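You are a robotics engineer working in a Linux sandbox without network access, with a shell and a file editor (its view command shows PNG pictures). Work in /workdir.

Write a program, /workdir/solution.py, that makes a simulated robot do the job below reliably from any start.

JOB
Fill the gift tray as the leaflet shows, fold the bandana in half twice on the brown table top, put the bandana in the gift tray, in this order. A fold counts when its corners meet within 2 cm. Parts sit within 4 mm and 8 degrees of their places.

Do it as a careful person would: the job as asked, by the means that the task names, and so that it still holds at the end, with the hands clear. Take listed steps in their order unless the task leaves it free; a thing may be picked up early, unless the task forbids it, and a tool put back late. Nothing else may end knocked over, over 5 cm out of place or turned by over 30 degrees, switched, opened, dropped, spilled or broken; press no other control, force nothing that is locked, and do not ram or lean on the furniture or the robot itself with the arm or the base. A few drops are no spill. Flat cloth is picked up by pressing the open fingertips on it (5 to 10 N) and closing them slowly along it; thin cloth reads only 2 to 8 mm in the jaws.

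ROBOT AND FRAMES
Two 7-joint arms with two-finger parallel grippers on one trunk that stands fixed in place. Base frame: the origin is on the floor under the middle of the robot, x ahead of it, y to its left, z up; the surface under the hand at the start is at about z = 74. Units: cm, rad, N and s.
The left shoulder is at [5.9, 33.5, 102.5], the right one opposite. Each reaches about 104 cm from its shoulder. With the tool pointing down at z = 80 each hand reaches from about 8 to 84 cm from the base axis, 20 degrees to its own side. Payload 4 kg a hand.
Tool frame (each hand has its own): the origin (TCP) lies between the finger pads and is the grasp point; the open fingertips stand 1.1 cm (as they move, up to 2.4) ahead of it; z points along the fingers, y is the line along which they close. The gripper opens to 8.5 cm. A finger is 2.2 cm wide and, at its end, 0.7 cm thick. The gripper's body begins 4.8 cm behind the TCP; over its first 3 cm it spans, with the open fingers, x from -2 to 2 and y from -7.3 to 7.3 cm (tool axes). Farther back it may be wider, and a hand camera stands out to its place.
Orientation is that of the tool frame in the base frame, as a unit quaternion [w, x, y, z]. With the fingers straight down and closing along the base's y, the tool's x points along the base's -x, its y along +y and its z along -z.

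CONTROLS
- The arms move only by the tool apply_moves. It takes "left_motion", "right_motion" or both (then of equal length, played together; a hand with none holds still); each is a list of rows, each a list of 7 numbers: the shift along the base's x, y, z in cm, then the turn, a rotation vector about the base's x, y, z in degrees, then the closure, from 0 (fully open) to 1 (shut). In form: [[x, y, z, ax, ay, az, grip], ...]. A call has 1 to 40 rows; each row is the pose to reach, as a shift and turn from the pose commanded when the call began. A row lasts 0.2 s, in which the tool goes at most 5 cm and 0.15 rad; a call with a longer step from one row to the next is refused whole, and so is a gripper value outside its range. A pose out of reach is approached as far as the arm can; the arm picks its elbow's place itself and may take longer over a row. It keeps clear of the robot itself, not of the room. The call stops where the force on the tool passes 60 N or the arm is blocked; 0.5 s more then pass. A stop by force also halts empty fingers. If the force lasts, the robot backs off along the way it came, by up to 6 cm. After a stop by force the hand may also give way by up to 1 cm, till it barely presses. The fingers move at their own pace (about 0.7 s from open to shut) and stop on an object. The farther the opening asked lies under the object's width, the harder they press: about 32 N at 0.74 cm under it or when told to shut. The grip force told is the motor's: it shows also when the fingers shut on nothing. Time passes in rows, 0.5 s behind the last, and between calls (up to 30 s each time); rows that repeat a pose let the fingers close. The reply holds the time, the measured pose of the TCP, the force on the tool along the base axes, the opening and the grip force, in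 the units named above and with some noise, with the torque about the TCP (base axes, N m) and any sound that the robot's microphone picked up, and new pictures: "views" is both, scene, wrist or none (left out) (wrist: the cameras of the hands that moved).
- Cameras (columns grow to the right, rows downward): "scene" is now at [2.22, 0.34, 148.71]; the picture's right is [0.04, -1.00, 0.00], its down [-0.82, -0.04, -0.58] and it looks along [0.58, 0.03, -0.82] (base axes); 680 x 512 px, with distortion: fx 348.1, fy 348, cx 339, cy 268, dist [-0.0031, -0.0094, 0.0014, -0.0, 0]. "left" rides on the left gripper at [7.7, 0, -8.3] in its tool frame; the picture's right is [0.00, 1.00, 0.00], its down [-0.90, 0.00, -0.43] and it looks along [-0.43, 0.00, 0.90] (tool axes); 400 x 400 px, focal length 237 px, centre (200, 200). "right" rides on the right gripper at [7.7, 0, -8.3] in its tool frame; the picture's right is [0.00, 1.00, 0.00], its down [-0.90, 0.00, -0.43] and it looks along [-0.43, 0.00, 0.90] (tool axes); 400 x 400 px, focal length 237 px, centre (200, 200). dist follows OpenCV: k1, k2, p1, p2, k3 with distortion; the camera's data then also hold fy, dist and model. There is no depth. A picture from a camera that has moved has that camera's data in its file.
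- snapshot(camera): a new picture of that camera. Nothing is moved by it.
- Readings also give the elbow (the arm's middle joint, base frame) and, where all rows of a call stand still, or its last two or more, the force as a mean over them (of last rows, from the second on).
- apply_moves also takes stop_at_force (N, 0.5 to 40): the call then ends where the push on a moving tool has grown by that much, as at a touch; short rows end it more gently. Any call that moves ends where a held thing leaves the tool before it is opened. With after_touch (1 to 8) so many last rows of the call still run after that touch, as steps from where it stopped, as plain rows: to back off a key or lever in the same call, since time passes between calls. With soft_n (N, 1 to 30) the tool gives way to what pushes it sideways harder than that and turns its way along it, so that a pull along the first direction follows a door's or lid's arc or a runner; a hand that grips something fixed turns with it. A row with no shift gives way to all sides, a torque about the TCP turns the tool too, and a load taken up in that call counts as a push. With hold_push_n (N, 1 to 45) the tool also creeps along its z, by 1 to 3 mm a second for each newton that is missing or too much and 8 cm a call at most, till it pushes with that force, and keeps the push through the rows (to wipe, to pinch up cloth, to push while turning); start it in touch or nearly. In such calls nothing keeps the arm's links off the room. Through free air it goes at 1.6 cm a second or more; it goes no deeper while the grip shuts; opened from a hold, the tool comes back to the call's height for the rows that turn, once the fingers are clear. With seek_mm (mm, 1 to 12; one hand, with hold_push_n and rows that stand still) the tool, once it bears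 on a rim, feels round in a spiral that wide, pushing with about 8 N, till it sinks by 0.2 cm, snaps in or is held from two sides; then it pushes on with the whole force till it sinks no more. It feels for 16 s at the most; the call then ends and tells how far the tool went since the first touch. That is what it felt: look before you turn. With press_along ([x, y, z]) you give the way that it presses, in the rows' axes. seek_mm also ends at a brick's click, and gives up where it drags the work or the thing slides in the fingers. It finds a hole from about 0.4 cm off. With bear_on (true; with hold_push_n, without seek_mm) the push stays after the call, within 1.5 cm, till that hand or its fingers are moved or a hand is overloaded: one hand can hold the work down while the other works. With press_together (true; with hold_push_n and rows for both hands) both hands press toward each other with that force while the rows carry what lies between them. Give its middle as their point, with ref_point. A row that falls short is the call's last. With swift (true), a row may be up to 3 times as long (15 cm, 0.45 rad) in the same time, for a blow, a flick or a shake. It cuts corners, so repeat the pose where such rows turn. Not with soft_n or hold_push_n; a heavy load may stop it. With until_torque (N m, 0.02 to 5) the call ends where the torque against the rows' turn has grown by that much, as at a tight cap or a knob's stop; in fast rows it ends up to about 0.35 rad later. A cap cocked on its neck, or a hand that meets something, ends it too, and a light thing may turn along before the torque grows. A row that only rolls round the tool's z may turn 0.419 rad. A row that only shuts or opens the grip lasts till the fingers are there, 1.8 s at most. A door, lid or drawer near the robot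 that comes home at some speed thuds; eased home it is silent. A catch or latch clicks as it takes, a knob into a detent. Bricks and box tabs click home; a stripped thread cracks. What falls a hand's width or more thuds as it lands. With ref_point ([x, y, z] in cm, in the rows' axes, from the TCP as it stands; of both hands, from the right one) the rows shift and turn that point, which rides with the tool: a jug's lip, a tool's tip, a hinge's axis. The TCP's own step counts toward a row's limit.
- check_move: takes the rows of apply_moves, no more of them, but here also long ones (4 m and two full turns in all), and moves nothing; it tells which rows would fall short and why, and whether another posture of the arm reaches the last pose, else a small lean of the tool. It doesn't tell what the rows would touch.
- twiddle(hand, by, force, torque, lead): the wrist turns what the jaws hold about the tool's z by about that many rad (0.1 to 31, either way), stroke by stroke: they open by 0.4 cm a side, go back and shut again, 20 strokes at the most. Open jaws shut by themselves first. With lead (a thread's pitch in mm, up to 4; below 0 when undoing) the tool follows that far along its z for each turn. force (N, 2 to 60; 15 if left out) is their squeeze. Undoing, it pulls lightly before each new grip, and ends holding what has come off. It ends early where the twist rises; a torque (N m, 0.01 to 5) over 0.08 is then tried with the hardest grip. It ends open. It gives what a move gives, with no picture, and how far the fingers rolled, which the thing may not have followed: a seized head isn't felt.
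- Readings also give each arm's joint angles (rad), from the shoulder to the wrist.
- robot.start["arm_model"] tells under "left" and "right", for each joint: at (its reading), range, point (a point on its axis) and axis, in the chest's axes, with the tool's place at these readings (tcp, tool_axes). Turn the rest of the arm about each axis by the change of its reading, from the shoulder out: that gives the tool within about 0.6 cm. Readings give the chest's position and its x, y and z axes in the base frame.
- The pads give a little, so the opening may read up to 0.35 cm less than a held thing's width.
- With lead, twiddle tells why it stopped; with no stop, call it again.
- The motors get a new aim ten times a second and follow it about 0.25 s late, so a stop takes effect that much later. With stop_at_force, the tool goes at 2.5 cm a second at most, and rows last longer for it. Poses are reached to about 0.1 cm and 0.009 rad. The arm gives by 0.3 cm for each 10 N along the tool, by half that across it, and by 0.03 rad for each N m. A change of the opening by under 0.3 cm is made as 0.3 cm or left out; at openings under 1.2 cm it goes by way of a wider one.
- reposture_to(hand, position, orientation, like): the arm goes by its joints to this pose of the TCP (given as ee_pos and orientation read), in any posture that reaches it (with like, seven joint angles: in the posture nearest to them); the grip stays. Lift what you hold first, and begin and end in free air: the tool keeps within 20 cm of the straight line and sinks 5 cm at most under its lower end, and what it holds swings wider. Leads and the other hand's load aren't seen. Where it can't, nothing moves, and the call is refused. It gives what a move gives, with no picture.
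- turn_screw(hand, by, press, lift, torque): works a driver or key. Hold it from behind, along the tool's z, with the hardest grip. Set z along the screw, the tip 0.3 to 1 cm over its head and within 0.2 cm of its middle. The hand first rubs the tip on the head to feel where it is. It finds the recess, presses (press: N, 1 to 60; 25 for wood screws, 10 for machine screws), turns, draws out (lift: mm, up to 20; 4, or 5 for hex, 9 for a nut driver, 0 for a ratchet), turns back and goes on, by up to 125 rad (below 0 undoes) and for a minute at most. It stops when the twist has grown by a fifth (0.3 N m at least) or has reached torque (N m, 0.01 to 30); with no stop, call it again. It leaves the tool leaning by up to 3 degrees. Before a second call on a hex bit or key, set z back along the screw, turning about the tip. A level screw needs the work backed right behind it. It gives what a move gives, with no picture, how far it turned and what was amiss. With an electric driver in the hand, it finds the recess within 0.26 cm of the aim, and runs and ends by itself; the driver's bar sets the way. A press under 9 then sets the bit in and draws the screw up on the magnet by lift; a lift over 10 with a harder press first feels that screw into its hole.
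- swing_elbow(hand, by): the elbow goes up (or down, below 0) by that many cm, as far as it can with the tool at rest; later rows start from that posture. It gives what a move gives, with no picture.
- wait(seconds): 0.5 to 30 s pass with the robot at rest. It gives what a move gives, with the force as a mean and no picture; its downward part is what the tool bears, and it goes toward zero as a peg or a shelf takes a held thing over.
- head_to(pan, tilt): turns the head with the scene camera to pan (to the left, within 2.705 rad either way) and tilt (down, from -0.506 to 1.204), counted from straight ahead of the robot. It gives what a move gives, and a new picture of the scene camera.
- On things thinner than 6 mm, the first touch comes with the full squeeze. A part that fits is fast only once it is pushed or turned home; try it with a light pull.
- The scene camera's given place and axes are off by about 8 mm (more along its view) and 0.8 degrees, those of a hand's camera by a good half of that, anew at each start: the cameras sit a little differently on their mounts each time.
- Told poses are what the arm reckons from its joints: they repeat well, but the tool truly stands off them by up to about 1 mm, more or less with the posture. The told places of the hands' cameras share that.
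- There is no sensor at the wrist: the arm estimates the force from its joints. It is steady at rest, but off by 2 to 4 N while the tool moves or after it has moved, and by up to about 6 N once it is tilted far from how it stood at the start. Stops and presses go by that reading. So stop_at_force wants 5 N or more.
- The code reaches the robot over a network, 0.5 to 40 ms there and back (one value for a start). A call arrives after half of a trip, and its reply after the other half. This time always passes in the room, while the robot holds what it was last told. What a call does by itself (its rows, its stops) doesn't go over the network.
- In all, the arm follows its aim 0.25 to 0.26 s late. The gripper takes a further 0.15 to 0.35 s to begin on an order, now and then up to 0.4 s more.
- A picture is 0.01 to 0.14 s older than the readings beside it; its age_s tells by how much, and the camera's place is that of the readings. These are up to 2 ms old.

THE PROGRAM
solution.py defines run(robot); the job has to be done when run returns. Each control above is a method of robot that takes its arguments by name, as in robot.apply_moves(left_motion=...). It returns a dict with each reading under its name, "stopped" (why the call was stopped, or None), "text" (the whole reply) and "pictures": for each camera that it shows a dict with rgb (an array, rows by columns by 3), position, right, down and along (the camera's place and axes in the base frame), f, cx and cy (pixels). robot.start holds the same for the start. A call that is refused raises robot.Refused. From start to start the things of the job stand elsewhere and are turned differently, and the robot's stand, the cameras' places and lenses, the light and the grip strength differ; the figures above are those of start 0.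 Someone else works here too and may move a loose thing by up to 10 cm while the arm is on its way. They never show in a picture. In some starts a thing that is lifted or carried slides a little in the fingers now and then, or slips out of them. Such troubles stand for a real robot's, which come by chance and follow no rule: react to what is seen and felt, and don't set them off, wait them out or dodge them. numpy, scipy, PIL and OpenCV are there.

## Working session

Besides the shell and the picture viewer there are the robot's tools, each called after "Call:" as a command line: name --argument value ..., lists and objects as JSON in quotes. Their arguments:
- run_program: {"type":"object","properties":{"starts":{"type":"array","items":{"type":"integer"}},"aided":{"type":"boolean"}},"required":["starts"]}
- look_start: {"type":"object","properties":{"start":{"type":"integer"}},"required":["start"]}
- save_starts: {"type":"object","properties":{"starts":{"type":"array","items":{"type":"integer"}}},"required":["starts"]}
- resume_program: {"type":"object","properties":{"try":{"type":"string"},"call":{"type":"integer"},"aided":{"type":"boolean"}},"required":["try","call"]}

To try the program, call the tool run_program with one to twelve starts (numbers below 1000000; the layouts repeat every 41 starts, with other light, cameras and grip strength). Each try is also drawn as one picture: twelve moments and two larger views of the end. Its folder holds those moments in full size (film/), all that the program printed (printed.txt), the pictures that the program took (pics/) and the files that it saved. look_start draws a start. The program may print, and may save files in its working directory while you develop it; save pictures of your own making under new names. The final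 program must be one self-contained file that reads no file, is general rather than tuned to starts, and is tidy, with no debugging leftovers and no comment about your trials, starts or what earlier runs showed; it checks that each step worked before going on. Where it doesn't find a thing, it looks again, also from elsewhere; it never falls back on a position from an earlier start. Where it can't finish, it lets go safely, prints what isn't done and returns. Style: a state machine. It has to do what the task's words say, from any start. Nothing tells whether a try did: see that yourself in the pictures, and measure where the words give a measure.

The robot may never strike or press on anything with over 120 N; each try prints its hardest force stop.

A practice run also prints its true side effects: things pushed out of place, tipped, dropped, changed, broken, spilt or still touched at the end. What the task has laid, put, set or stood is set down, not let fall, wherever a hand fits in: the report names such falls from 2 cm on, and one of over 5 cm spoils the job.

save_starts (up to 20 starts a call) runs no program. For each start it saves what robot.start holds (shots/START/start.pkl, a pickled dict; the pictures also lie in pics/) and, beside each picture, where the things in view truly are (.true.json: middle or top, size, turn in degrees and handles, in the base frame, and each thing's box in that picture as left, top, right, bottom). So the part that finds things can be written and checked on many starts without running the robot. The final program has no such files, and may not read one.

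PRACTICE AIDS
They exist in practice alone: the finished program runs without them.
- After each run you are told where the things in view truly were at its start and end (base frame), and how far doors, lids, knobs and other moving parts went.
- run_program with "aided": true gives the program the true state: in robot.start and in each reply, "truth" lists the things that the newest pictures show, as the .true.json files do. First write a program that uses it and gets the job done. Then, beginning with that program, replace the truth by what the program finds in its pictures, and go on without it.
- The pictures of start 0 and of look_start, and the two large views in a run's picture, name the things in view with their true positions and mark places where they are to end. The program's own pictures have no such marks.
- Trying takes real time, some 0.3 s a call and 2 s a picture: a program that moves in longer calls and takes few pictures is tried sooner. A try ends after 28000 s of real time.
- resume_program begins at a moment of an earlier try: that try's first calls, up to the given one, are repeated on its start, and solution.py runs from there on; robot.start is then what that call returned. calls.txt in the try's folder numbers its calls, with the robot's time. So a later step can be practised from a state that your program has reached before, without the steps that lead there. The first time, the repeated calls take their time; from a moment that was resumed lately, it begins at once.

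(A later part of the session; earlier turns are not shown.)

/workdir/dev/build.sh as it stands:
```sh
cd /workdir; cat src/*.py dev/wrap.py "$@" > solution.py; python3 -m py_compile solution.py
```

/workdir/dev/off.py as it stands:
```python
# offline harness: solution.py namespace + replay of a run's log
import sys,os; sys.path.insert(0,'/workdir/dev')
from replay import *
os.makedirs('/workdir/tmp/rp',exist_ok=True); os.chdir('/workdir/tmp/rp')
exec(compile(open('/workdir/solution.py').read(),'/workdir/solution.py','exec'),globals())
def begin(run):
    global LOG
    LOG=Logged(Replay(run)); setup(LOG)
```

```bash
cd /workdir && cat src/h_job.py; cat dev/e_job.py; cat dev/wrap.py; cat tmp/q4.py
```

```text
# ---------------------------------------------------------------- the job

MOST_ATTEMPTS = 10                                  # at one state, for one part or fold


class Job:
    """The state machine. Each state does one step, checks it, and gives the state to go on with."""

    def __init__(self, robot):
        self.body = Body(robot)
        self.scene = Scene(self.body)
        self.handler = Handler(self.body, self.scene)
        self.folder = self.part = self.outline = None
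        self.drawn = self.stowed = self.bedded = False
        self.visits, self.attempt = collections.Counter(), 0

    def run(self):
        state = self.survey
        while state:
            key = state.__name__, self.part, self.folder and self.folder.folds
            self.attempt = self.visits[key]
            self.visits[key] += 1
            print('STATE', key[0], self.part and self.part.name, self.attempt); keep_state(self, key[0])  #D
            try:
                self.scene.unwind()
                state = state() if self.attempt < MOST_ATTEMPTS else self.give_up()
            except Exception as trouble:            # a step that failed, a refused call or a picture that makes no sense
                print(f'{key[0]}: {trouble}')
                print('!', key[0], self.part and self.part.name, str(trouble)[:90]); traceback.print_exc(file=sys.stdout)  #D
                state = self.recover if self.attempt < MOST_ATTEMPTS else None

    def waiting(self):
        """The parts that are not in their seats yet, in the leaflet's order."""
        return [self.scene.things[name] for name in PARTS if self.scene.things[name] not in self.scene.hosts]

    # ---- filling the tray

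    def survey(self):
        self.scene.survey(self.attempt)
        self.folder = Folder(self.body, self.scene)
        return self.find_parts

    def find_parts(self):
        self.scene.locate(*self.waiting())
        return self.fetch_tray

    def fetch_tray(self):
        poses = self.handler.nearer_poses()
        if self.attempt > 3 or not any(map(self.handler.tray_way, poses)):
            return self.next_part
        self.handler.slide_tray(poses)
        self.scene.track_tray()
        return self.fetch_tray

    def next_part(self):
        self.part = next(iter(self.waiting()), None)
        return self.take_part if self.part else self.check_tray

    def take_part(self):
        self.scene.locate(*self.waiting())
        plan = self.handler.choose(self.part)
        if not plan:
            return self.push_part
        if not self.handler.take(plan):
            return self.take_part
        self.handler.lift()
        return {'seat': self.seat_part, 'set down': self.set_part_down, 'turn over': self.turn_part_over}[plan.purpose]

    def push_part(self):
        """A part that can't be gripped where it lies is pushed to another place."""
        self.handler.push(self.part)
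        return self.take_part

    def seat_part(self):
        return self.check_part if self.handler.seat() else self.set_part_down

    def set_part_down(self):
        self.handler.set_down()
        return self.take_part

    def turn_part_over(self):
        self.handler.turn_over()
        return self.take_part

    def check_part(self):
        """A part that doesn't show in its seat, not even after a new look at the whole tray, has to be sought."""
        scene, thing = self.scene, self.part
        if self.handler.sits(thing, self.handler.looks_at(thing)):
            return self.next_part
        print('! not seated', thing.name)  #D
        scene.track_tray()
        if not self.handler.sits(thing, self.handler.looks_at(thing)):
            print('! not seated twice', thing.name)  #D
            scene.forget(thing, scene.placed[thing].p)
        return self.next_part

    def check_tray(self):
        """All parts have to show in their seats still, but for the ring that lies under the other."""
        view = self.scene.track_tray()
        for thing in [self.scene.things[name] for name in PARTS if name != 'gold ring']:
            if not self.handler.sits(thing, itertools.chain([view], self.handler.looks_at(thing))):
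                print(f'the {thing.name} does not show in its seat')
                print('! unsure', thing.name)  #D
        off_centre = abs(self.handler.misfit(self.scene.insert)[0][0]) > .27
        return self.centre_insert if off_centre and self.attempt < 3 else self.check_bandana

    def centre_insert(self):
        print('! centre', self.handler.misfit(self.scene.insert)[0])  #D
        self.handler.centre_insert()
        return self.check_tray

    # ---- the bandana

    def check_bandana(self):
        """Tells from a picture how far the bandana has got."""
        folder = self.folder
        self.outline = folder.outline()
        folds = self.outline.folds()
        probe('seen%s' % folds, folder.leading)  #D
        if folds == 2 and folder.overhang(self.outline) < 4 or self.stowed:
            return self.smooth_bandana
        if folds is None or folds > folder.folds:
            print('the bandana does not lie neatly')
            print('! untidy', np.sort(norm(np.roll(self.outline.corners, -1, 0) - self.outline.corners, axis=1)))  #D
            folds = folder.folds
        folder.folds = folds
        return (self.fold_once if self.drawn else self.draw_bandana, self.fold_again, self.turn_tray)[folds]

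    def draw_bandana(self):
        self.folder.draw_smooth(self.outline)
        self.drawn = True
        return self.check_bandana

    def fold_once(self):
        self.folder.first_fold(self.outline, self.attempt)
        return self.check_bandana

    def fold_again(self):
        self.folder.second_fold(self.outline, self.attempt)
        return self.check_bandana

    def turn_tray(self):
        """Sees to it that the folded bandana can be drawn to a wall of its bed."""
        self.scene.track_tray()
        if self.folder.lanes(self.outline, self.scene.placed[self.scene.tray]):
            return self.stow_bandana
        self.handler.slide_tray(pose for pose in self.handler.turned_poses()
                                if any(cost < 3 for cost, _, _ in self.folder.lanes(self.outline, pose)))
        return self.turn_tray

    def stow_bandana(self):
        self.stowed = self.folder.stow(self.outline)
        return self.check_bandana

    def smooth_bandana(self):
        self.scene.confirm(self.scene.tray, self.outline.view) or self.scene.track_tray()
        if self.attempt and self.folder.overhang(self.outline) < .4 * (self.attempt - 1):
            self.bedded = True
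            return self.return_tray
        self.folder.smooth(self.outline)
        return self.check_bandana

    def return_tray(self):
        """A tray that the hand has moved goes back to its place."""
        home, pose = self.handler.tray_home, self.scene.placed[self.scene.tray]
        if home is None or norm(home.p - pose.p) < 3.5 and angle_between(home.R[:, 0], pose.R[:, 0]) < 20:
            return self.finish
        self.handler.slide_tray(home.shifted(short * level(pose.p - home.p)) for short in (0, 1.5, 3))
        self.scene.track_tray()
        return self.return_tray

    # ---- ending, and getting over a step that failed

    def finish(self):
        self.scene.park('right')
        print('the tray is filled, and the folded bandana lies in it')

    def free_hands(self):
        body, scene, handler = self.body, self.scene, self.handler
        if handler.grip is not None or not scene.left_holds_part():
            handler.withdraw_left()
        if handler.grip is not None and body.holds('right'):
            scene.track_tray()
            handler.set_down()
        elif handler.grip is not None:
            scene.forget(handler.plan.thing, body.tool('right').p)
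            handler.let_go(WIDE_OPEN / 2)
        elif scene.left_holds_part():
            return scene.park('right')
        elif self.folder:
            self.folder.put_down()
        scene.park(*HANDS)

    def recover(self):
        self.free_hands()
        if self.part is None and not self.scene.hosts:
            return self.survey
        self.scene.track_tray()
        return self.find_parts if self.waiting() else self.return_tray if self.bedded else self.check_bandana

    def give_up(self):
        left = [f'seating the {thing.name}' for thing in self.waiting()]
        left += ['the first fold', 'the second fold'][self.folder.folds if self.folder else 0:]
        left += ['putting the tray back' if self.bedded else 'laying the bandana in its bed']
        print('not done: ' + ', '.join(left))
        print('! GAVE UP', left[0])  #D
        if self.body.holds('right') or self.body.holds('left'):
            self.body.go({hand: [self.body.stance(hand).but(z=TABLE + 2.5)] for hand in HANDS if self.body.holds(hand)}, step=.5, stop_at_force=6)
        self.body.go({hand: [self.body.stance(hand).but(opening=min(self.body.width(hand) + 2, WIDE_OPEN))] for hand in HANDS})
        self.scene.park(*HANDS)


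def run(robot):
    Job(robot).run()
import os,json,fcntl
def next_job():
    with open('/workdir/tmp/queue.txt','r+') as f:
        fcntl.flock(f,fcntl.LOCK_EX); L=f.read().strip().split('\n'); f.seek(0); f.truncate(); f.write('\n'.join(L[1:]))
    print('! job',L[0]); return L[0]
def setup(robot):
    global J,body,scene,RB
    if 'arm_model' not in robot.start: robot.start={**robot.start,'arm_model':pickle.load(open('/workdir/shots/0/start.pkl','rb'))['arm_model']}
    RB=robot; J=Job(robot); body,scene=J.body,J.scene
    for h in HANDS: body.asked[h]=0 if body.holds(h) else min(8.5,body.width(h))
def old(s):
    global F
    st=pickle.load(open(f'/workdir/tmp/state_{s}.pkl','rb'))
    for n,(m,c,b) in st['cams'].items(): k=body.cameras[n]; k.mount,k.calibrated,k.brown=m,c,b
    scene.placed[scene.leaflet]=Frame(*st['leaflet']); t=st['truth']['gift tray']; scene.placed[scene.tray]=frame(*t['centre'][:2],TABLE,t['yaw'])
    scene.cloth_middle=at_height(st['cloth'][:,0].mean(0),TABLE); lp=scene.placed[scene.leaflet].p
    scene.table=np.array(st['table']); scene.table=scene.table if scene.table.shape==(2,2) else np.array([scene.table[:,0].min(0),np.maximum(scene.table[:,0].max(0),lp[:2])])
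    for n in PARTS: h=scene.things[SEATS[n].host]; scene.placed[scene.things[n]]=scene.placed[h]@SEATS[n].pose; scene.hosts[scene.things[n]]=h
    RB.truth={**{NM.get(k,k):v for k,v in st['truth'].items()},**RB.truth}
    F=J.folder=Folder(body,scene)
def state(run,call):
    global F
    st=pickle.load(open(f'/workdir/runs/{run}/states.pkl','rb'))[call]; T=scene.things
    for n,(m,c,b) in st['cams'].items(): k=body.cameras[n]; k.mount,k.calibrated,k.brown=m,c,b
    scene.placed={T[n]:Frame(*p) for n,p in st['placed'].items()}; scene.hosts={T[a]:T[b] for a,b in st['hosts'].items()}; scene.__dict__.update(st['scene'])
    F=J.folder=Folder(body,scene); F.place,F.leading,F.folds=st['folder']; J.drawn,J.stowed=st['job']; body.asked.update(st['asked']); RB.truth={**st['truth'],**RB.truth}
def go(first='check_bandana',until=None,**kw):
    P.update(kw)
    if until:
        def stop(): return None
        setattr(J,until,stop)
    J.survey,keep=getattr(J,first),J.survey
    J.run()
def exp(robot):
    setup(robot); exec(next_job(),globals())
def pinches(*settings):
    """pinch, look, undo, draw a little, again"""
    F.draw_smooth(F.outline()); body.can_go_together=lambda w:True
    def finish(crease,held,least):
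        body.view('left'); rows={}
        for h in HANDS:
            way=[crease.ways([crease.take],w)[h][0] for w in np.linspace(0,crease.opening+1,5)]
            rows[h]=[body.arms[h].braced(s,6) for s in way[:1]*2+way+way[-1:]]+[way[-1].but(by=k*UP) for k in (.5,3,6,9)]
        body.send(rows,{}); scene.park('left'); F.place=at_height(crease.take,TABLE); return True
    F.finish=finish; F.__dict__['_sp']=Crease.spread; Crease.spread=lambda s,b:None
    for kw in settings:
        P.update(kw); print('!',kw); F.first_fold(F.outline(),0)
def side(p,back=17):
    """left camera watches the stow"""
    global probe,moved
    for lean,hd in ((62,-30),(55,-35),(62,-45),(50,-45),(55,-55),(45,-60)):
        s=Stance(vec(*p),hd+180,lean*towards(hd)); s=s.but(by=-back*s.tool.R[:,2])
        if body.can_go('left',scene.way(body.stance('left'),s)) and body.can_go_together({'left':scene.way(body.stance('left'),s)}): break
    print('! side',lean,hd); scene.travel('left',s); p0,m0=probe,moved
    def probe(tag,c=0):
        p0(tag,c)
        if tag=='hang': LOG.snapshot(camera='left')
    def moved(c=None):
        m0(c); LOG.snapshot(camera='left')
    carry=F.carry
    def carry2(crease,w,*a,**k):
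        if len(w)>4 and w[0][2]<80:
            carry(crease,w[:3],*a,**k); LOG.snapshot(camera='left'); carry(crease,w[2:-1],*a,**k); LOG.snapshot(camera='left'); return carry(crease,w[-2:],*a,**k)
        carry(crease,w,*a,**k)
    F.carry=carry2
def st(run,call,watch=None,**kw):
    state(run,call)
    if watch:
        o=F.outline(); side(watch); F.outline=lambda f=F.outline,L=[o]: L.pop() if L else f()
    go(until='smooth_bandana',**kw)
def topple(name,k):
    H=J.handler; t=scene.things[name]
    holds=H.holds
    def fallen_holds(thing):
        keep=scene.placed[thing]; scene.placed[thing]=keep@thing.rests[1]; out=list(holds(thing)); scene.placed[thing]=keep; return out
    H.holds=fallen_holds
    goals=[(frame(*s[:2],TABLE,yaw)@t.rests[k],0) for s in sorted(scene.table_spots,key=lambda s:abs(norm((s-H.arm.shoulder)[:2])-60)-scene.clearance(np.array([s+r*towards(a)+2*UP for r in (0,4,8) for a in range(0,360,45)]),t)*3)[:6] for yaw in range(0,360,30)]
    plan=H.devise(t,goals); H.holds=holds; assert H.take(plan); H.lift(); above=H.stance_for(plan.goal.shifted(2.5*UP)); scene.travel('right',above); H.touch_down(plan.goal); scene.placed[t]=plan.goal; H.let_go(plan.width+SLACK)
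    scene.forget(t,plan.goal.p); print('! toppled',name,plan.goal.p,plan.goal.R[:,2])
def lay_flat(name,times=1):
    """test only: an upright long part is rolled through the left hand and set down lying"""
    global upright
    H=J.handler; t=scene.things[name]; first=scene.placed[t]; keep=upright; upright=lambda pose:False
    for k in range(times):
        plan=H.devise(t,[(scene.placed[t],0)]); assert H.take(plan); H.lift(); H.turn_over()
    upright=keep; pose=scene.placed[t]; plan=H.devise(t,[(pose,0)]); assert H.take(plan); H.lift()
    mid=t.solids[0].mid; best=None
    for yaw in (heading(first.R[:,0]),heading(first.R[:,0])+180):
        R=frame(yaw=yaw-heading(pose.R[:,0])).R@pose.R; g=Frame(at_height(first.p,0)-R@mid,R); g=g.shifted((TABLE-g(t.points)[:,2].min())*UP); plan.goal=g
        above=H.stance_for(g.shifted(2.5*UP))
        if body.can_go('right',scene.way(body.stance('right'),above)): break
    scene.travel('right',above); H.touch_down(plan.goal); H.let_go(plan.width+SLACK); scene.forget(t,first.p); scene.park('right'); print('! laid flat',name,plan.goal.p,plan.goal.R[2])
def only(name):
    """stop once this part is checked"""
    chk=J.check_part
    def check_part():
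        r=chk(); return None if scene.things[name] in scene.hosts else r
    J.check_part=check_part; go('find_parts')
def spill(name,x,y,z,lean=0,toward=0):
    """test only: a part is let fall over a place of the tray"""
    H=J.handler; t=scene.things[name]
    for k in range(4):
        plan=H.choose(t)
        if H.take(plan): break
    H.lift(); p=scene.placed[scene.tray]((x,y,z)); s=H.stance_for(plan.goal); s=Stance(p,s.yaw,lean*towards(toward),s.opening); scene.travel('right',s); body.grip('right',5); H.grip=None; body.move('right',s.but(by=8*UP,opening=5),rest=2)
    scene.forget(t,p); body.view('right'); print('! spilled',name,LOG.truth[name])
def three(name):
    for h,y in ((17,180),(24,100),(20,260)): scene.look(at_height(scene.last_seen[scene.things[name]],TABLE),h,y); print('! look',name,LOG.n)


# ---- development only
import pickle, time, traceback, sys
np.set_printoptions(precision=2, suppress=True, linewidth=200)
NM={'gift tray':'tray','divider bar':'divider','velvet insert':'insert','hand cream pot':'pot','gold scarf ring':'gold ring','silver scarf ring':'silver ring','leaflet':'leaflet','bandana':'bandana',**{c+' miniature':c for c in POCKET_X}}
class Logged:
    def __init__(s, robot):
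        s.r=robot; s.log=[]; s.truth={}; s.start=robot.start; s.Refused=robot.Refused; s.n=0; s.f=open('calls.log','w'); s.keep('start',{},robot.start); s.t0=time.time()
    def keep(s,name,kw,rep):
        for t in rep.get('truth',[]):
            if 'top' not in t: s.truth[NM.get(t['name'],t['name'])]=t
        r=dict(rep); r['pictures']={k:{**p,'rgb':cv2.imencode('.png',np.asarray(p['rgb']))[1]} for k,p in rep.get('pictures',{}).items()}
        s.log.append((name,kw,r))
    def __getattr__(s,name):
        def call(**kw):
            rep=getattr(s.r,name)(**kw); s.keep(name,kw,rep); s.n+=1
            line=f"{s.n} {name[:5]} t{rep.get('time_s',0):.1f} r{time.time()-s.t0:.0f} "+' '.join(f'{k}={v}' for k,v in kw.items() if 'motion' not in k)
            for h in HANDS:
                if h+'_motion' in kw and h+'_ee_pos' in rep: line+=f" {h[0]}[{len(kw[h+'_motion'])}] {np.array(rep[h+'_ee_pos'])} F{rep[h+'_force']} w{rep[h+'_gripper_width']} g{rep[h+'_grasp_force']} q{np.round(rep[h+'_joint angles'],1)[[2,5,6]]}"
            if name=='reposture_to': line=line[:30]+str(np.array(rep[kw['hand']+'_joint angles']))
            s.f.write(line+' '+str(rep.get('stopped') or '')[:90]+'\n'); s.f.flush()
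            return rep
        return call
class Tee:
    def __init__(s,f): s.f=f; s.o=sys.stdout
    def write(s,t): s.f.write(t)
    def flush(s): s.f.flush()
def compare(scene,truth):
    for t,p in scene.placed.items():
        if t.name in truth and t.name!='leaflet':
            u=truth[t.name]; per=360/len(t.spins)
            print('  err',t.name,(p.p[:2]-u['centre'][:2]),round((heading(p.R[:,0])-u['yaw']+per/2)%per-per/2,1) if per>20 else '')
def audit():
    T=LOG.truth
    try:
        fr=lambda n: frame(*T[n]['centre'],T[n]['yaw']); out=[]
        for n in PARTS:
            s=SEATS[n]; H={'divider':1.8,'insert':3.3,'pot':1.6,'gold ring':.7,'silver ring':.7}.get(n,2.5)
            host=frame(*T[s.host]['centre'][:2],TABLE+(.4 if s.host=='insert' else 0),T[s.host]['yaw']); e=(host@s.pose).inv(T[n]['centre'])-H*UP
            if norm(e)>.15 or n=='insert': out.append(n+' '+' '.join('%.2f'%x for x in e))
        c=np.array(T['bandana']['own_corners']); b=frame(*T['tray']['centre'][:2],TABLE,T['tray']['yaw']).inv(T['bandana']['centre'])
        print('! END',*out,'| cloth %.1f'%norm(c[:,None]-c[None],axis=2).max(),'at',fm(b[:2]-(0,BED_Y)),'top',T['bandana']['top_z'],'real %d'%(time.time()-LOG.t0))
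    except KeyError: pass
_run=globals().get('run')
def run(robot):
    global LOG
    LOG=Logged(robot); out=sys.stdout; sys.stdout=Tee(LOG.f); end='ok'
    try: (globals().get('exp') or _run)(LOG)
    except Exception: end=traceback.format_exc().strip().split('\n')[-1][-200:]; traceback.print_exc(file=sys.stdout)
    finally:
        audit()
        sys.stdout=out; pickle.dump(LOG.log,open('log.pkl','wb')); LOG.f.close()
        print(end[:100]); print('\n'.join(l for l in open('calls.log').read().split('\n') if l.startswith('! END') or l.startswith('! GAVE'))[-400:])
P={}
STATES={}
def keep_state(job,name):
    sc,F=job.scene,job.folder
    if F is None: return
    STATES[LOG.n]=dict(name=name,placed={t.name:(p.p,p.R) for t,p in sc.placed.items()},hosts={t.name:h.name for t,h in sc.hosts.items()},cams={n:(c.mount,c.calibrated,c.brown) for n,c in job.body.cameras.items()},
        scene={k:getattr(sc,k) for k in ('table','cloth_outline','cloth_middle','table_spots','home') if hasattr(sc,k)},folder=(F.place,F.leading,F.folds),job=(job.drawn,job.stowed),asked=dict(job.body.asked),truth=dict(LOG.truth)) if LOG.n not in STATES else STATES[LOG.n]
    pickle.dump(STATES,open('states.pkl','wb'))
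def fm(v): return ' '.join('%.1f'%x for x in v)
def probe(tag,crease=0):
    """truth of the bandana's corners: along the heading from them to the cloth's middle"""
    if 'truth' not in LOG.start and 'bandana' not in LOG.truth: return
    LOG.snapshot(camera='scene' if tag=='hang' else 'right'); t=LOG.truth['bandana']; c=np.array(t['own_corners']); d=norm(c[:,None]-c[None],axis=2)
    order=np.argsort(c[:,2]); w=[[r for _,_,r in LOG.log if 'left_gripper_width' in r][-1][h+'_gripper_width'] for h in HANDS]
    if d.max()>20:
        pairs=sorted([(d[i,j],i,j) for i in range(4) for j in range(i)])[:2]
        print('!',tag,'pairs',*['%.1f(%s)'%(x,fm(c[i]-c[j])) for x,i,j in pairs],'top',t['top_z'],*[x for x in w if x<2])
    else: q=(c-c.mean(0))@frame(yaw=crease+180).R; print('!',tag,'%.1f'%d.max(),'al',fm(q[:,0]),'sd',fm(q[:,1]),*(['z',fm(q[:,2])] if np.ptp(q[:,2])>.6 else []),'top',t['top_z'],*[x for x in w if x<2])
def moved(crease=None):
    global BEFORE
    if 'truth' not in LOG.start and 'bandana' not in LOG.truth: return
    LOG.snapshot(camera='right'); c=np.array(LOG.truth['bandana']['own_corners'])
    if crease is None: BEFORE=c; return
    r=[r for _,_,r in LOG.log if 'left_gripper_width' in r][-1]; w,x,y,z=r['right_orientation']; R=Rotation.from_quat([x,y,z,w]).as_matrix(); d=towards(crease.take[3])
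    a,b=(BEFORE-crease.take[:3])@d,(c-crease.take[:3])@d
    print('! pinch at',fm(a),'in',fm(np.abs(a)-np.abs(b)),'tilt %.2f'%np.degrees(R[:,2]@d),'w',*[r[h+'_gripper_width'] for h in crease.hands])
import sys,time; sys.path.insert(0,'/workdir/tmp')
from t6 import *
import off
run,base,key,name=sys.argv[1],sys.argv[2],int(sys.argv[3]),sys.argv[4]
L=load(run); S=pickle.load(open(f'/workdir/runs/{base}/states.pkl','rb')); off.begin(base); rows=[]
for group in sys.argv[5:]:
    snaps=list(map(int,group.split(','))); off.state(base,key); sc=off.scene; V=[view(L,i,S[key]) for i in snaps]; t=sc.things[name]; sc.placed.pop(t,None)
    u=tru(L,snaps[0],name)
    t0=time.time(); near=np.array(u["centre"])+(2,2,0); r=sc.find(t,V,near,fallen=True) or sc.find_askew(t,V,near); print('==',snaps,r,r and (sc.placed[t]((0,0,t.solids[-1].mid[2]+t.solids[-1].half[2]))/2+sc.placed[t].p/2,round(angle_between(sc.placed[t].R[:,2],UP))),u['centre'],u.get('tilt'),'%.1fs'%(time.time()-t0))
    row=[]
    for v in V:
        x,q=(np.clip(v.project(np.array(u['centre'])),0,399)*3).astype(int); row.append(np.pad(overlay(v,sc.placed,[t]*r,3),((150,150),(150,150),(0,0)))[q:q+300,x:x+300])
    rows.append(np.hstack((row+[row[0]*0]*3)[:3]))
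cv2.imwrite('/workdir/tmp/m.png',np.vstack(rows))
```

```bash
cd /workdir && sh dev/build.sh dev/e_job.py && cat tmp/t6.py && python3 tmp/q4.py 123_start207 121_start207 134 pot 13,15,17 2>&1 | tail -20
```

```text
import sys; sys.path.insert(0,'/workdir/dev')
from off import *
def view(L,i,st):
    r=L[i][2]; h=L[i][1]['camera']; j=max(k for k in range(i+1) if h+'_ee_pos' in L[k][2]); q=L[j][2]; w,x,y,z=q[h+'_orientation']
    c=Camera(); c.mount,c.calibrated,c.brown=st['cams'][h]
    return View(r['pictures'][h],c,Frame(q[h+'_ee_pos'],Rotation.from_quat([x,y,z,w]).as_matrix()),q[h+'_gripper_width'])
def tru(L,i,n): return [t for t in L[i][2]['truth'] if NM.get(t['name'])==n and 'centre' in t][0]
def overlay(v,placed,things,k=3):
    im=cv2.resize(np.clip(v.rgb,0,255).astype(np.uint8)[:,:,::-1],None,fx=k,fy=k,interpolation=cv2.INTER_CUBIC).copy()
    for t in things:
        m=Match(v,t,placed,1)
        if m.count:
            for p,q,w in zip(v.project(placed[t](m.points)),m.pixels,m.weights):
                cv2.circle(im,tuple(np.round((p+.5)*k-.5).astype(int).tolist()),2,(0,255,0) if w>.2 and norm(p-q)<1.3 else (0,0,255),-1)
    return im
if __name__=='__main__':
    run=sys.argv[1]; L=load(run); S=pickle.load(open(f'/workdir/runs/{run}/states.pkl','rb')); T=make_things(); ims=[]
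    for i in map(int,sys.argv[2:]):
        st=S[max(k for k in S if k<=i)]; v=view(L,i,st); t,d=tru(L,i,'tray'),tru(L,i,'divider')
        placed={T['tray']:Frame(*st['placed']['tray']),T['divider']:frame(*d['centre'][:2],d['centre'][2]-1.8,d['yaw'])}
        placed[T['tray']].p[:2]=t['centre'][:2]
        r=fit([v],placed,{T['tray']:(placed[T['tray']],freedom((.3,.3,.05),(.1,.1,2))),T['divider']:(placed[T['divider']],freedom((.2,.2,.04),(.4,.4,1)))})
        print(i,st['cams']['right'][0],list(r.values()),'tray',placed[T['tray']].p,round(heading(placed[T['tray']].R[:,0]),2),t['centre'],t['yaw'],'div',placed[T['divider']].p,round(heading(placed[T['divider']].R[:,0]),2),d['centre'],d['yaw'],d['tilt'])
        ims.append(overlay(v,placed,list(placed),2))
    cv2.imwrite('/workdir/tmp/m.png',np.hstack(ims[:2]))
  found pot 0.58 62 0.63 [ 62.9  -29.56  74.4 ] -93.6 [-0. -0.  1.]
  found pot 0.49 103 0.46 [ 63.87 -29.86  76.  ] 123.2 [-1. -0.  0.]
  found pot 0.49 140 0.53 [ 63.08 -26.45  76.  ] -91.6 [-1.  0.  0.]
  found pot 0.49 112 0.52 [ 61.59 -26.76  76.  ] -54.9 [-1. -0.  0.]
  found pot 0.49 122 0.47 [ 61.91 -29.83  76.  ] -122.3 [-1. -0. -0.]
  found pot 0.51 13 0.36 [ 58.85 -24.54  76.  ] -22.0 [-1. -0.  0.]
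  found pot 0.51 6 0.86 [ 59.01 -26.63  76.  ] -119.6 [-1. -0. -0.]
  found pot 0.51 4 1.0 [ 61.29 -26.04  76.  ] 122.9 [-1. -0.  0.]
  found pot 0.51 11 0.92 [ 60.3  -22.88  76.  ] -143.0 [-1. -0.  0.]
  askew pot 0.81 152 0.5 [ 55.93 -51.02  75.95] [ 0.55 -0.7   0.45] -0.19
  askew pot 0.63 137 0.39 [ 63.63 -49.29  77.59] [-0.7  -0.56  0.44] -0.04
  askew pot 0.63 147 0.39 [ 63.5  -49.33  77.11] [-0.73 -0.41  0.55] -0.16
  askew pot 0.63 90 0.27 [ 63.26 -49.48  76.83] [-0.57 -0.59  0.57] -0.15
  askew pot 0.63 123 0.38 [ 63.44 -49.54  77.  ] [-0.74 -0.56  0.37] -0.13
  askew pot 0.58 92 0.58 [ 52.94 -46.54  73.95] [ 0.24 -0.75  0.62] -0.2
  askew pot 0.76 27 0.68 [ 61.24 -26.3   74.76] [-0.92 -0.1  -0.37] -0.58
  askew pot 0.76 116 0.62 [ 61.37 -27.09  76.18] [-0.96 -0.09 -0.26] -0.53
  askew pot 0.76 34 0.56 [ 61.33 -26.38  75.51] [-0.98 -0.1  -0.17] -0.5
  askew pot 0.76 69 0.63 [ 60.86 -26.85  75.65] [-0.96 -0.07 -0.27] -0.53
== [13, 15, 17] False False [60.9, -39.1, 76.0] 0 13.8s
```

```bash
cd /workdir && cat src/g_cloth.py
```

```text
# ---------------------------------------------------------------- handling the bandana

HELD = 5.                                           # how much of the folded bandana the fingers gather to draw it
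FILLED = Solid(0, 10.3, (TRAY_SIZE[0], 7.8), 0, 8)  # the end of the tray that the parts take up


class Outline:
    """The bandana as one picture shows it lying at about the level z: its border, its four corners and its area."""

    def __init__(self, view, z):
        self.view, self.z = view, z
        borders = cv2.findContours(view.cloth().astype(np.uint8), cv2.RETR_EXTERNAL, cv2.CHAIN_APPROX_NONE)[0]
        pixels = max(borders, key=cv2.contourArea, default=np.zeros((1, 1, 2), int))[:, 0]
        self.border = view.ground(pixels, z)
        flat = self.border[:, :2].astype(np.float32)
        self.area, self.corners = cv2.contourArea(flat), at_level(cv2.boxPoints(cv2.minAreaRect(flat)), z)
        hidden = view.cover({})[pixels[:, 1], pixels[:, 0]] | ~view.inside(pixels, 2)
        self.whole = self.area > 60 and hidden.mean() < .02
        for band in (2, 1) if self.whole else ():
            self.corners = np.array([self.corner(*np.roll(self.corners, -k, 0)[[0, 1, 3]], band) for k in range(4)])
        self.middle = self.corners.mean(0)

    def corner(self, point, one, other, band):
        """Where the two stretches of the border cross that run from about this point toward its two neighbours."""
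        lines = []
        for end in (one, other):
            along, aside, _ = frame(*point, heading(end - point)).inv(self.border).T
            near = (along > 1) & (along < .45 * norm(end - point)) & (np.abs(aside) < band)
            if near.sum() < 8:
                return point
            dx, dy, x, y = cv2.fitLine(self.border[near, :2].astype(np.float32), cv2.DIST_L1, 0, .01, .01).ravel()
            lines.append((-dy, dx, dx * y - dy * x))
        return at_height(np.linalg.lstsq(np.array(lines)[:, :2], np.array(lines)[:, 2], rcond=None)[0], self.z)

    def halving(self, toward):
        """The frame of the middle line that runs across this heading, and the size along and across that heading."""
        sides = np.roll(self.corners, -1, 0) - self.corners
        a, b, c, d = np.roll(self.corners, -np.argmax(sides @ towards(toward)), 0)
        across = (c + d - a - b) / 2
        return frame(*self.middle[:2], TABLE, nearest_turn(heading(across) + 90, toward, 180)), vec(norm(b + c - a - d) / 2, norm(across))

    def folds(self):
        """How often the bandana is folded in half, by the lengths of its sides; None if they fit no neat fold."""
        sides = np.sort(norm(np.roll(self.corners, -1, 0) - self.corners, axis=1))
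        print('  sides', sides, self.area)  #D
        for count, halves, (under, over) in ((0, (2, 2, 2, 2), (5, 2)), (1, (1, 1, 2, 2), (2.2, 1.5)), (2, (1, 1, 1, 1), (2.2, 1.5))):
            excess = sides - np.multiply(halves, CLOTH_SIDE / 2)
            if -under < excess.min() and excess.max() < over:
                return count
        return None

    def dots(self):
        """The middles of the pattern's white dots."""
        view = self.view
        _, _, blobs, middles = cv2.connectedComponentsWithStats((view.cloth() & ~view.colour['teal']).astype(np.uint8))
        points = view.ground(middles, self.z)
        across, down = (norm(view.ground(middles + step, self.z) - points, axis=1) for step in np.eye(2))
        area = blobs[:, cv2.CC_STAT_AREA] * across * down
        return points[(area > .55) & (area < 2) & (blobs[:, cv2.CC_STAT_AREA] > .55 * blobs[:, 2:4].max(1) ** 2)]

    def middle_line(self, toward, span):
        """As halving, but through the cloth's own middle at two places span apart, which the dots tell whatever its wrinkles.

        Also tells how much slack lies between these places."""
        line, size = self.halving(toward)
        dots = line.inv(self.dots())[:, :2]
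        offsets, strays = dots - DOT_PITCH * np.round(dots / DOT_PITCH), []
        for place in (-span / 2, span / 2):
            weights = np.exp(-(norm(dots - (0, place), axis=1) / 8) ** 2) * (np.abs(offsets[:, 0]) < 1.1)
            if (weights > .25).sum() < 4:
                raise Trouble('the pattern of the bandana is not to be made out')
            strays.append(np.polyfit(dots[:, 1] - place, offsets, 1, w=weights)[1])
        (shift, _), (skew, slack) = np.mean(strays, 0), strays[0] - strays[1]
        print('  dots', len(dots), np.array(strays).ravel(), size)  #D
        return line @ frame(shift, 0, 0, np.degrees(skew / span)), size[1], slack

    def unmoved_in(self, view):
        """Whether a later picture shows the pattern in the same place."""
        points = self.middle + np.array(list(itertools.product(*[np.arange(-22, 22, .4)] * 2, [0])))
        points = points[view.sees(points, {}) & self.view.sees(points, {}) & (norm(points - view.eye.p, axis=1) < 26)]
        then, now = (v.sample(v.project(points)[None], v.colour['teal'].astype(np.float32))[0] for v in (self.view, view))
        print('  unmoved', len(points), likeness(then, now))  #D
        return likeness(then, now) > .6


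def likeness(a, b):
    return unit(a - a.mean()) @ unit(b - b.mean()) if len(a) else 0.


def symmetry(view, line):
    """How well the pattern's two halves agree about a line near a frame's y axis."""
    white = cv2.GaussianBlur(view.pattern().astype(np.float32), (0, 0), 3)
    grid, hidden = np.array(list(itertools.product(np.arange(3, 10, .25), np.arange(-14, 14, .25), [0]))), view.cover({}).astype(np.float32)

    def agreement(angle, shift):
        pixels = np.array([view.project((line @ frame(shift, 0, 0, angle))(grid * (side, 1, 1))) for side in (1, -1)])
        return likeness(*view.sample(pixels, white)[:, (view.inside(pixels) & (view.sample(pixels, hidden) < .1)).all(0)])

    best = 0, 0
    for scale in (1, .2):
        angles, shifts = best[0] + scale * np.linspace(-4, 4, 11), best[1] + scale * np.linspace(-1.2, 1.2, 13)
        best = max(itertools.product(angles, shifts), key=lambda guess: agreement(*guess))
    print('! sym %.1f %.2f %.2f' % (*best, agreement(*best)))  #D
    return agreement(*best)


class Crease:
    """A fold line in the fingers, and the way that it is to take.

    hands tells for each hand its place along the line, its lean along it and the side that it faces. A waypoint is
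    the x, y and z of the fingertips' middle, the heading in which the line leads, and how far the fingers tilt back."""

    def __init__(self, body, hands, opening, take, lift, lay):
        self.body, self.hands, self.opening = body, hands, opening
        self.take, self.lift, self.lay = vec(*take), np.array(lift, float), np.array(lay, float)

    def spread(self, by):
        """The same with the hands farther apart."""
        hands = {hand: (place + np.sign(place) * by / 2, lean, side) for hand, (place, lean, side) in self.hands.items()}
        return Crease(self.body, hands, self.opening, self.take, self.lift, self.lay)

    def tool(self, hand, waypoint, opening):
        place, lean, side = self.hands[hand]
        line = frame(*waypoint[:4]).shifted(1.1 * abs(np.sin(np.radians(lean))) * UP)
        axes = line.R @ turn((0, waypoint[4], 0)) @ turn((lean, 0, 0)) @ turn((0, 0, 90 * side)) @ FINGERS_DOWN
        return Frame(line((0, place, 0)) - axes[:, 2] * tip_reach(opening), axes)

    def ways(self, waypoints, opening=0., step=None):
        """Each hand's stances at the waypoints, or at every step between them."""
        if step:
            counts = [int(max(norm((b - a)[:3]) / step, np.abs((b - a)[3:]).max() / 5)) + 2 for a, b in zip(waypoints, waypoints[1:])]
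            waypoints = np.vstack([np.linspace(a, b, n)[1:] for a, b, n in zip(waypoints, waypoints[1:], counts)])
        ways = {}
        for hand in self.hands:
            yaw = self.body.arms[hand].stance(self.tool(hand, self.take, 0), 0).yaw - self.take[3]
            ways[hand] = [Stance.of(self.tool(hand, waypoint, opening), yaw + waypoint[3], opening) for waypoint in waypoints]
        return ways

    def strain(self):
        """How awkward the way is for the arms; without end where one can't reach or would come too near the trunk."""
        cost = 0
        for hand, waypoint in itertools.product(self.hands, [self.take, self.lift[-1], *self.lay]):
            arm, tool = self.body.arms[hand], self.tool(hand, waypoint, 0)
            span, twist = arm.span(tool), self.ways([waypoint])[hand][0].yaw - arm.bearing(tool.p) - 180
            if not ARM_SPAN[0] + 3 < span < ARM_SPAN[1] or norm(tool((0, 0, -WRIST_TO_TCP))[:2]) < 27 or abs(twist) > 170:
                return np.inf
            cost += (max(span - 64, 40 - span, 0) / 8) ** 2 + (twist / 170) ** 4 + (self.hands[hand][1] / 40) ** 2
        return cost


def draping(end, length, tilts):
    """The waypoints by which a hanging length of cloth brushes the table, so that it trails, and is laid."""
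    steps = (length + 6.3, length + 1.8, tilts[0]), (length - 1.7, length - 1.2, tilts[0]), (0, 1, tilts[1])
    return [(*(end[:2] - back * towards(end[2])[:2]), TABLE + height, end[2], tilt) for back, height, tilt in steps]


class Folder:
    """Folds the bandana by lifting its middle line and laying it down trailing, and carries it by its last crease."""

    def __init__(self, body, scene):
        self.body, self.scene = body, scene
        self.place, self.leading, self.folds = scene.cloth_middle, 180., 0   # leading: the heading of its last crease

    def outline(self):
        """Looks at the bandana from above, from place after place until one picture shows all of it."""
        for further, spin in ((0, 0), (5, 0), (10, 30), (16, -90), (24, 90)):
            yaw = nearest_turn(self.leading - self.body.arms['right'].bearing(self.place), 180, 180 if self.folds == 1 else 90)
            view = self.scene.look(at_height(self.place, TABLE), (44, 24, 24)[self.folds] + further, yaw + spin)
            outline = Outline(view, self.scene.floor(self.place[None]).item() + (.12, .4, .6)[self.folds])
            print('  outline', outline.whole, round(outline.area), outline.corners[:, :2].ravel())  #D
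            if outline.area > 60:
                self.place = outline.middle
            if outline.whole:
                return outline
        raise Trouble('the bandana is not to be seen whole')

    def free_ends(self, ideal, headings, run, width):
        """Places and headings (x, y, heading) to which the cloth can be laid over bare table, the best first."""
        scene, ends = self.scene, []
        swept = np.array([(x, y, 1) for x in np.linspace(-run, 2.5, 7) for y in np.linspace(-width / 2, width / 2, 7)])
        for x, y, toward in itertools.product(range(36, 76, 2), range(-24, 33, 4), headings):
            points = frame(x, y, TABLE, toward)(swept)
            if scene.on_table(points[[0, 6, -7, -1]]) and scene.clearance(points) > 2.9:
                ends.append(vec(x, y, toward))
        return sorted(ends, key=ideal)

    def clears(self, crease, length, width):
        """Whether the hands, and the cloth while it hangs from them, keep off the things all along the way."""
        fingers = np.vstack(hand_points(2))
        way = np.vstack([np.linspace(a, b, 4) for a, b in zip([crease.lift[-1], *crease.lay], crease.lay)])
        hanging = np.array([(x, y, z) for x in (-2, 2) for y in np.linspace(-width / 2, width / 2, 7) for z in (-length - 1, -length / 2)])
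        return (all(self.scene.clearance(crease.tool(hand, waypoint, 0)(fingers)) > .6 for hand in crease.hands for waypoint in way)
                and all(self.scene.clearance(frame(*waypoint[:4])(hanging)) > .5 for waypoint in way[:4]))

    def approach(self, crease):
        """The ways by which the hands, one after the other, come beside their places, and then together over them."""
        ways = {hand: [self.body.stance(hand)] for hand in crease.hands}
        over = crease.ways([crease.take + (0, 0, 5, 0, 0)], crease.opening)
        for hand in sorted(crease.hands, reverse=True):
            aside = over[hand][0].but(by=(-2, 8 if hand == 'left' else -8, 3))
            for stance in self.scene.way(ways[hand][0], aside):
                for other, way in ways.items():
                    way.append(stance if other == hand else way[-1])
        return {hand: way[1:] + over[hand] for hand, way in ways.items()}

    def easiest(self, creases, length=0., width=0.):
        """Of the creases, each with a cost, the best that the arms can carry through; None if there is none."""
        ranked = sorted(((cost + crease.strain(), crease) for cost, crease in creases), key=lambda entry: entry[0])
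        for cost, crease in ranked[:150]:
            if cost < np.inf and self.clears(crease, length, width):
                onward = crease.ways(np.vstack([crease.take, crease.lift, crease.lay]))
                ways = {hand: way + onward[hand] for hand, way in self.approach(crease).items()}
                if ('left' in ways or self.body.can_go('right', ways['right'])) and self.body.can_go_together(ways):
                    print('! crease', round(cost, 1), *[np.array(v) for v in crease.hands.values()], crease.take[[0, 1, 3]], crease.lay[-1][[0, 1, 3]])  #D
                    return crease
        return None

    def carry(self, crease, waypoints, step, opening=0., rest=0):
        stopped = self.body.go(crease.ways(waypoints, opening, step), rest=rest)
        if stopped:
            raise Trouble(f'the hands were stopped at the bandana: {stopped}')

    def hover(self, crease, outline):
        """Brings the open hands over the line. False if the bandana has been moved meanwhile."""
        stopped = self.body.go(self.approach(crease))
        if stopped:
            raise Trouble(f'the hands did not get to the bandana: {stopped}')
        return outline.unmoved_in(self.body.view('right'))

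    def knead(self, crease, pushes, waypoints, openings):
        """Presses the fingertips on the cloth and takes them slowly through the openings, the left hand a little ahead."""
        rows = {}
        for hand, push in pushes.items():
            way = [crease.ways([waypoint], opening)[hand][0] for waypoint, opening in zip(waypoints, openings)]
            pressing = [self.body.arms[hand].braced(stance, push) for stance in way]
            later = 2 * (hand == 'right')
            rows[hand] = ([pressing[0].but(by=.03 * push * UP)] + pressing[:1] * (2 + later) + pressing + pressing[-1:] * (3 - later)
                          + [way[-1].but(by=.3 * UP)] * 2)
        self.body.send(rows, {})

    def pinch(self, crease, pushes, closing=None):
        """Gathers the cloth between the fingers, which shut along the waypoints closing if there are any."""
        closing = closing or [crease.take] * 9
        self.carry(crease, [crease.take + (0, 0, 5, 0, 0), closing[0] + (0, 0, .8, 0, 0)], 2, crease.opening)
        moved()  #D
        self.knead(crease, pushes, closing, np.linspace(crease.opening, 0, len(closing)))
        moved(crease)  #D

    def even(self, crease):
        """Whether each hand's picture shows that it has gathered as much cloth from one side as from the other."""
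        line = frame(*crease.take[:4])
        return min(symmetry(self.body.view(hand), line @ frame(0, place, .2)) for hand, (place, _, _) in crease.hands.items()) > .8

    def holds(self, crease, least, most=9.):
        return all(least < self.body.width(hand) < most for hand in crease.hands)

    def let_go(self, crease, waypoint, opening, onward=0.):
        """Opens the fingers, and draws them off the crease the way that they lean."""
        tilt = np.radians(waypoint[4])
        lifted = waypoint + (0, 0, opening / 2 * abs(np.sin(tilt)), 0, 0)
        off = lifted + np.r_[(4 * np.sin(tilt) + onward) * towards(waypoint[3])[:2], 4 * np.cos(tilt), 0, 0]
        self.body.go(crease.ways([lifted], opening))
        self.body.go(crease.ways([off, off + (0, 0, 8, 0, -waypoint[4])], opening), step=2.5)

    def lift_and_lay(self, crease, least):
        """Lifts what the fingers have pinched and lays it down. False if it wasn't held, and has been left as it was."""
        low = crease.take + (crease.lift[0] - crease.take) * 3.5 / (crease.lift[0] - crease.take)[2]
        self.carry(crease, [crease.take, low], 1.5, rest=1)
        print('  low', [self.body.width(hand) for hand in crease.hands])  #D
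        if not self.holds(crease, least):
            self.carry(crease, [low, crease.take + (0, 0, .7, 0, 0)], 1.5)
            return False
        self.carry(crease, [low, *crease.lift, crease.lay[0]], 2, rest=3)
        probe('hang', crease.lay[0][3])  #D
        self.carry(crease, crease.lay, 1.5)
        probe('laid', crease.lay[-1][3])  #D
        return True

    def finish(self, crease, held, least, slack=0.):
        """Lays the fold if it is well held, or else strokes the pinch out again; then takes the left hand away."""
        if held and self.lift_and_lay(crease.spread(slack), least):
            self.let_go(crease.spread(slack), crease.lay[-1], 2.4)
            self.leading, self.folds = crease.lay[-1][3], self.folds + 1
            self.place = at_height(crease.lay[-1], TABLE) - 6 * towards(self.leading)
        else:
            print('! undo', [self.body.width(hand) for hand in crease.hands])  #D
            self.knead(crease, dict.fromkeys(crease.hands, 8), [crease.take] * 6, np.linspace(0, crease.opening + .8, 6))
            self.let_go(crease, crease.take + (0, 0, 1, 0, 0), crease.opening + .8)
        self.scene.park('left')

    def press(self, point, push=0., shift=np.zeros(3), spin=0.):
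        """Presses the shut fingers on the bandana at a point, and slides and turns them. False if the hand can't do that."""
        arm, now, hand = self.body.arms['right'], self.body.stance('right'), np.vstack(hand_points(0))
        yaws = sorted((arm.bearing(point) + yaw for yaw in (180, 135, 225, 90, 270)), key=lambda yaw: abs(yaw - now.yaw))
        for lean, yaw in itertools.product((0, 15, 30, 45), yaws):
            down = Stance.by_tips(point, yaw, lean * level(point + shift / 2 - arm.shoulder), 0)
            down = down.but(by=(point[2] - down.tool(hand)[:, 2].min()) * UP)
            end = Stance(down.p + shift, yaw + spin, down.lean, 0)
            over, way = down.but(by=6 * UP), [down, arm.braced(down, push), arm.braced(end, push), end, end.but(by=6 * UP)]
            if (all(self.scene.clearance(stance.tool(hand)) > .3 and arm.span(stance.tool) < ARM_SPAN[1] for stance in (down, end))
                    and self.body.can_go('right', self.scene.way(now, over) + way)):
                self.scene.travel('right', over, CRUISE - 4)
                self.body.move('right', *way, step=1)
                return True
        return False

    def draw_smooth(self, outline):
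        """Draws the open bandana by its right side toward the middle of the table: it trails, and its wrinkles even out."""
        line, (_, width) = outline.halving(180)
        tow, facing, draws = width / 2 - 2.5, heading(line.R[:, 1]), []
        start = line((0, tow, .1))
        square = np.array(list(itertools.product(*[np.linspace(-width / 2, width / 2, 7)] * 2, [1])))
        for course, length in itertools.product(range(-130, -59, 5), range(7, 35, 3)):
            trailing = course + 2 * np.degrees(np.arctan(np.tan(np.radians(facing - course) / 2) * np.exp(-length / tow)))
            shift = length * towards(course)
            end = frame(*(start + shift - tow * towards(trailing)), trailing)
            overhang = max(self.scene.table[0, 0] - end(square)[:, 0].min(), 0)
            if self.scene.clearance(end(square)) > 2.9:
                cost = ((end.p[0] - 53) / 14) ** 2 + ((end.p[1] - 6) / 8) ** 2 + ((trailing + 90) / 12) ** 2 + overhang ** 2
                draws.append((cost, shift, trailing - facing, end.p))
        for _, shift, spin, self.place in sorted(draws, key=lambda draw: draw[0]):
            if self.press(start, 4, shift, spin):
                print('! draw', line.p[:2], round(facing), self.place[:2], round(facing + spin), self.body.stance('right').lean)  #D
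                return
        raise Trouble('the bandana cannot be drawn smooth')

    def first_fold(self, outline, attempt):
        """Both hands take the middle line near its ends, and lay the bandana toward the robot."""
        line, width, slack = outline.middle_line(180, 8 * DOT_PITCH)
        place, opening = CLOTH_SIDE / 2 - 2 - slack / 2, (3.2, 5.7)[attempt % 2]
        take, length, creases = vec(*line((0, 0, .1)), heading(line.R[:, 0]) % 360, 0), (CLOTH_SIDE - opening) / 2, []

        def ideal(end):
            return (norm(end[:2] - (49, 4)) / 8) ** 2

        ends = self.free_ends(ideal, [180], 24, 35)[:16]
        for end, tilts, left, right in itertools.product(ends, ((15, 30), (30, 30), (15, 20)), (0, 15), (0, -15, -30)):
            hands = {'left': (-place, left, 1), 'right': (place, right, -1)}
            lay = draping(end, length, tilts)
            crease = Crease(self.body, hands, opening, take, [(*take[:2], lay[0][2], take[3], tilts[0])], lay)
            creases.append((ideal(end) + (30 - tilts[1]) / 5, crease))
        crease = self.easiest(creases, length, width)
        if crease is None:
            self.draw_smooth(outline)
        if crease is None or not self.hover(crease, outline):
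            return self.scene.park('left')
        self.pinch(crease, {'left': 8, 'right': 8})
        self.finish(crease, self.holds(crease, .12) and (attempt > 2 or self.even(crease)), .12, slack)

    def second_fold(self, outline, attempt):
        """The hands stand one behind the other on the middle line and take both layers."""
        line, width, _ = outline.middle_line(self.leading + 90, 9)
        opening = (6, 5.6, 6.4)[attempt % 3]
        take, length, creases = vec(*line((0, 0, .2)), heading(line.R[:, 0]) % 360, 0), (CLOTH_SIDE - opening) / 2 + 1, []

        def ideal(end):
            return (norm(end[:2] - 12 * towards(end[2])[:2] - (53, 17)) / 8) ** 2

        ends = self.free_ends(ideal, [take[3]], 24, 20)[:20]
        for end, tilt, (left, right) in itertools.product(ends, (15, 30), ((0, 25), (10, 35), (20, 45))):
            hands = {'left': (width / 2 - 3.6, left, -1), 'right': (3.4 - width / 2, right, 1)}
            lay = draping(end, length, (tilt, 30))
            creases.append((ideal(end), Crease(self.body, hands, opening, take, [(*take[:2], lay[0][2], take[3], 0)], lay)))
        crease = self.easiest(creases, length, width)
        if crease is None:
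            raise Trouble('there is no room for the second fold')
        if not self.hover(crease, outline):
            return self.scene.park('left')
        self.pinch(crease, {'left': 25, 'right': 15})
        self.finish(crease, self.holds(crease, .26, .7), .26)

    def lanes(self, outline, tray):
        """The ways to draw the folded bandana over the table to a wall of the tray at this pose.

        Each is a cost, the frame of the bed, and the places and headings (x, y, heading) of the hand."""
        scene, (line, (size, width)), lanes = self.scene, outline.halving(self.leading), []
        start, trail = line @ frame(size / 2 - HELD), size - HELD
        cloth = np.array(list(itertools.product(np.linspace(-trail, 2.5, 4), np.linspace(-width / 2, width / 2, 5), [1])))
        t = np.linspace(0, 1, 31)[:, None]
        for entry, run_up in itertools.product((0, 90, 180), (5, 12, 20)):
            bed = tray @ frame(0, BED_Y, TRAY_WALL, entry)
            a, b, c, d = start.p, start((8, 0, 0)), bed((-14 - run_up, 0, 0)), bed((-14, 0, 0))
            tail, lane = start((-.7 * trail, 0, 0)), []
            for point in (1 - t) ** 3 * a + 3 * t * (1 - t) * ((1 - t) * b + t * c) + t ** 3 * d:
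                lane.append((*point[:2], nearest_turn(heading(point - tail), self.leading)))
                tail = point - .7 * trail * level(point - tail)
            askew, bend = angle_between(towards(lane[-1][2]), bed.R[:, 0]), np.ptp(np.array(lane)[:, 2])
            if askew > 22 or bend > 65:
                continue
            swept = np.vstack([frame(x, y, TABLE, toward)(cloth) for x, y, toward in lane[::3]])
            beyond = scene.table[0, 0] - swept[:, 0].min()
            if (beyond < 3.5 and FILLED.distance(tray.inv(swept)).min() > 1.5 and scene.clearance(swept, scene.tray, *scene.riders(scene.tray)) > 2
                    and norm(np.vstack([swept, bed.p]) - self.body.arms['right'].shoulder, axis=1).max() < 92):
                lanes.append(((askew / 12) ** 2 + (bend / 45) ** 2 + max(beyond, 0) / 2, bed, lane[3::3]))
        return lanes

    def stow(self, outline):
        """One finger pins the folded bandana while the other gathers its crease. It is drawn into the tray with its end
        trailing all the way: hanging free, its layers would part."""
        tray, opening, creases = self.scene.placed[self.scene.tray], HELD + 1.2, []
        line, (size, _) = outline.halving(self.leading)
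        closing = [vec(*line((size / 2 - HELD + w / 2, 0, .3)), heading(line.R[:, 0]), 0) for w in np.linspace(opening, 0, 9)]
        closing = [vec(*waypoint[:3], nearest_turn(waypoint[3], self.leading), 0) for waypoint in closing]
        for (cost, bed, lane), tilt, lean, side in itertools.product(self.lanes(outline, tray), (20, 0), (0, 15, -15, 30, -30), (1, -1)):
            toward, end = nearest_turn(heading(bed.R[:, 0]), lane[-1][2]), size / 2 - HELD + 1.2
            lift = [(x, y, TABLE + np.interp(norm((x, y) - bed.p[:2]), (14, 21), (7.4, 4.6)), course, tilt) for x, y, course in lane]
            lay = [(*bed((x, 0, z)), toward, t) for x, z, t in ((-11, 7, tilt), (-8, 7, tilt), (end - 4, 4, 8), (end, 1, 8))]
            creases.append((cost + (20 - tilt) / 10, Crease(self.body, {'right': (0, lean, side)}, opening, closing[-1], lift, lay)))
        crease = self.easiest(creases)
        if crease is None:
            raise Trouble('there is no way into the tray')
        if not self.hover(crease, outline):
            return False
        self.pinch(crease, {'right': 20}, closing)
        laid = self.holds(crease, .33) and self.lift_and_lay(crease, .26)
        self.let_go(crease, crease.lay[-1] if laid else crease.take + (0, 0, .7, 0, 0), 2.6, 2)
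        if laid:
            self.place, self.leading = tray((0, BED_Y, 0)), crease.lay[-1][3]
        return laid

    def overhang(self, outline):
        """How far the bandana reaches beyond its bed in the tray; below zero if it lies within."""
        bed = self.scene.placed[self.scene.tray] @ frame(0, BED_Y)
        return (np.abs(bed.inv(outline.border)[:, :2]) - (TRAY_SIZE[0] / 2 - TRAY_WALL, TRAY_SIZE[1] / 2 - TRAY_WALL + BED_Y)).max()

    def smooth(self, outline):
        """Pats the crease down that was gripped, and slides the bandana to the middle of its bed."""
        line, (size, width) = outline.halving(self.leading)
        shift = at_height(self.scene.placed[self.scene.tray]((0, BED_Y, 0)) - outline.middle, 0)
        top = TRAY_WALL + .55
        self.press(line((size / 2 - 2, 0, top)))
        self.press(line((size / 2 - 2.5, 2.5 - width / 2, top)))
        if norm(shift) > 1:
            self.press(line((0, 0, top)) + 4 * unit(shift), shift=shift)

    def put_down(self):
        """Lowers whatever the hands hold of the bandana, and lets go."""
        holding = [hand for hand in HANDS if self.body.asked[hand] == 0 and self.body.width(hand) > .12]
        if holding:
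            self.body.go({hand: [self.body.stance(hand).but(z=TABLE + 3.5)] for hand in holding}, step=.5, stop_at_force=8)
            self.place = self.body.tool(holding[0]).p
        self.body.go({hand: [self.body.stance(hand).but(opening=2.4)] for hand in HANDS})
```

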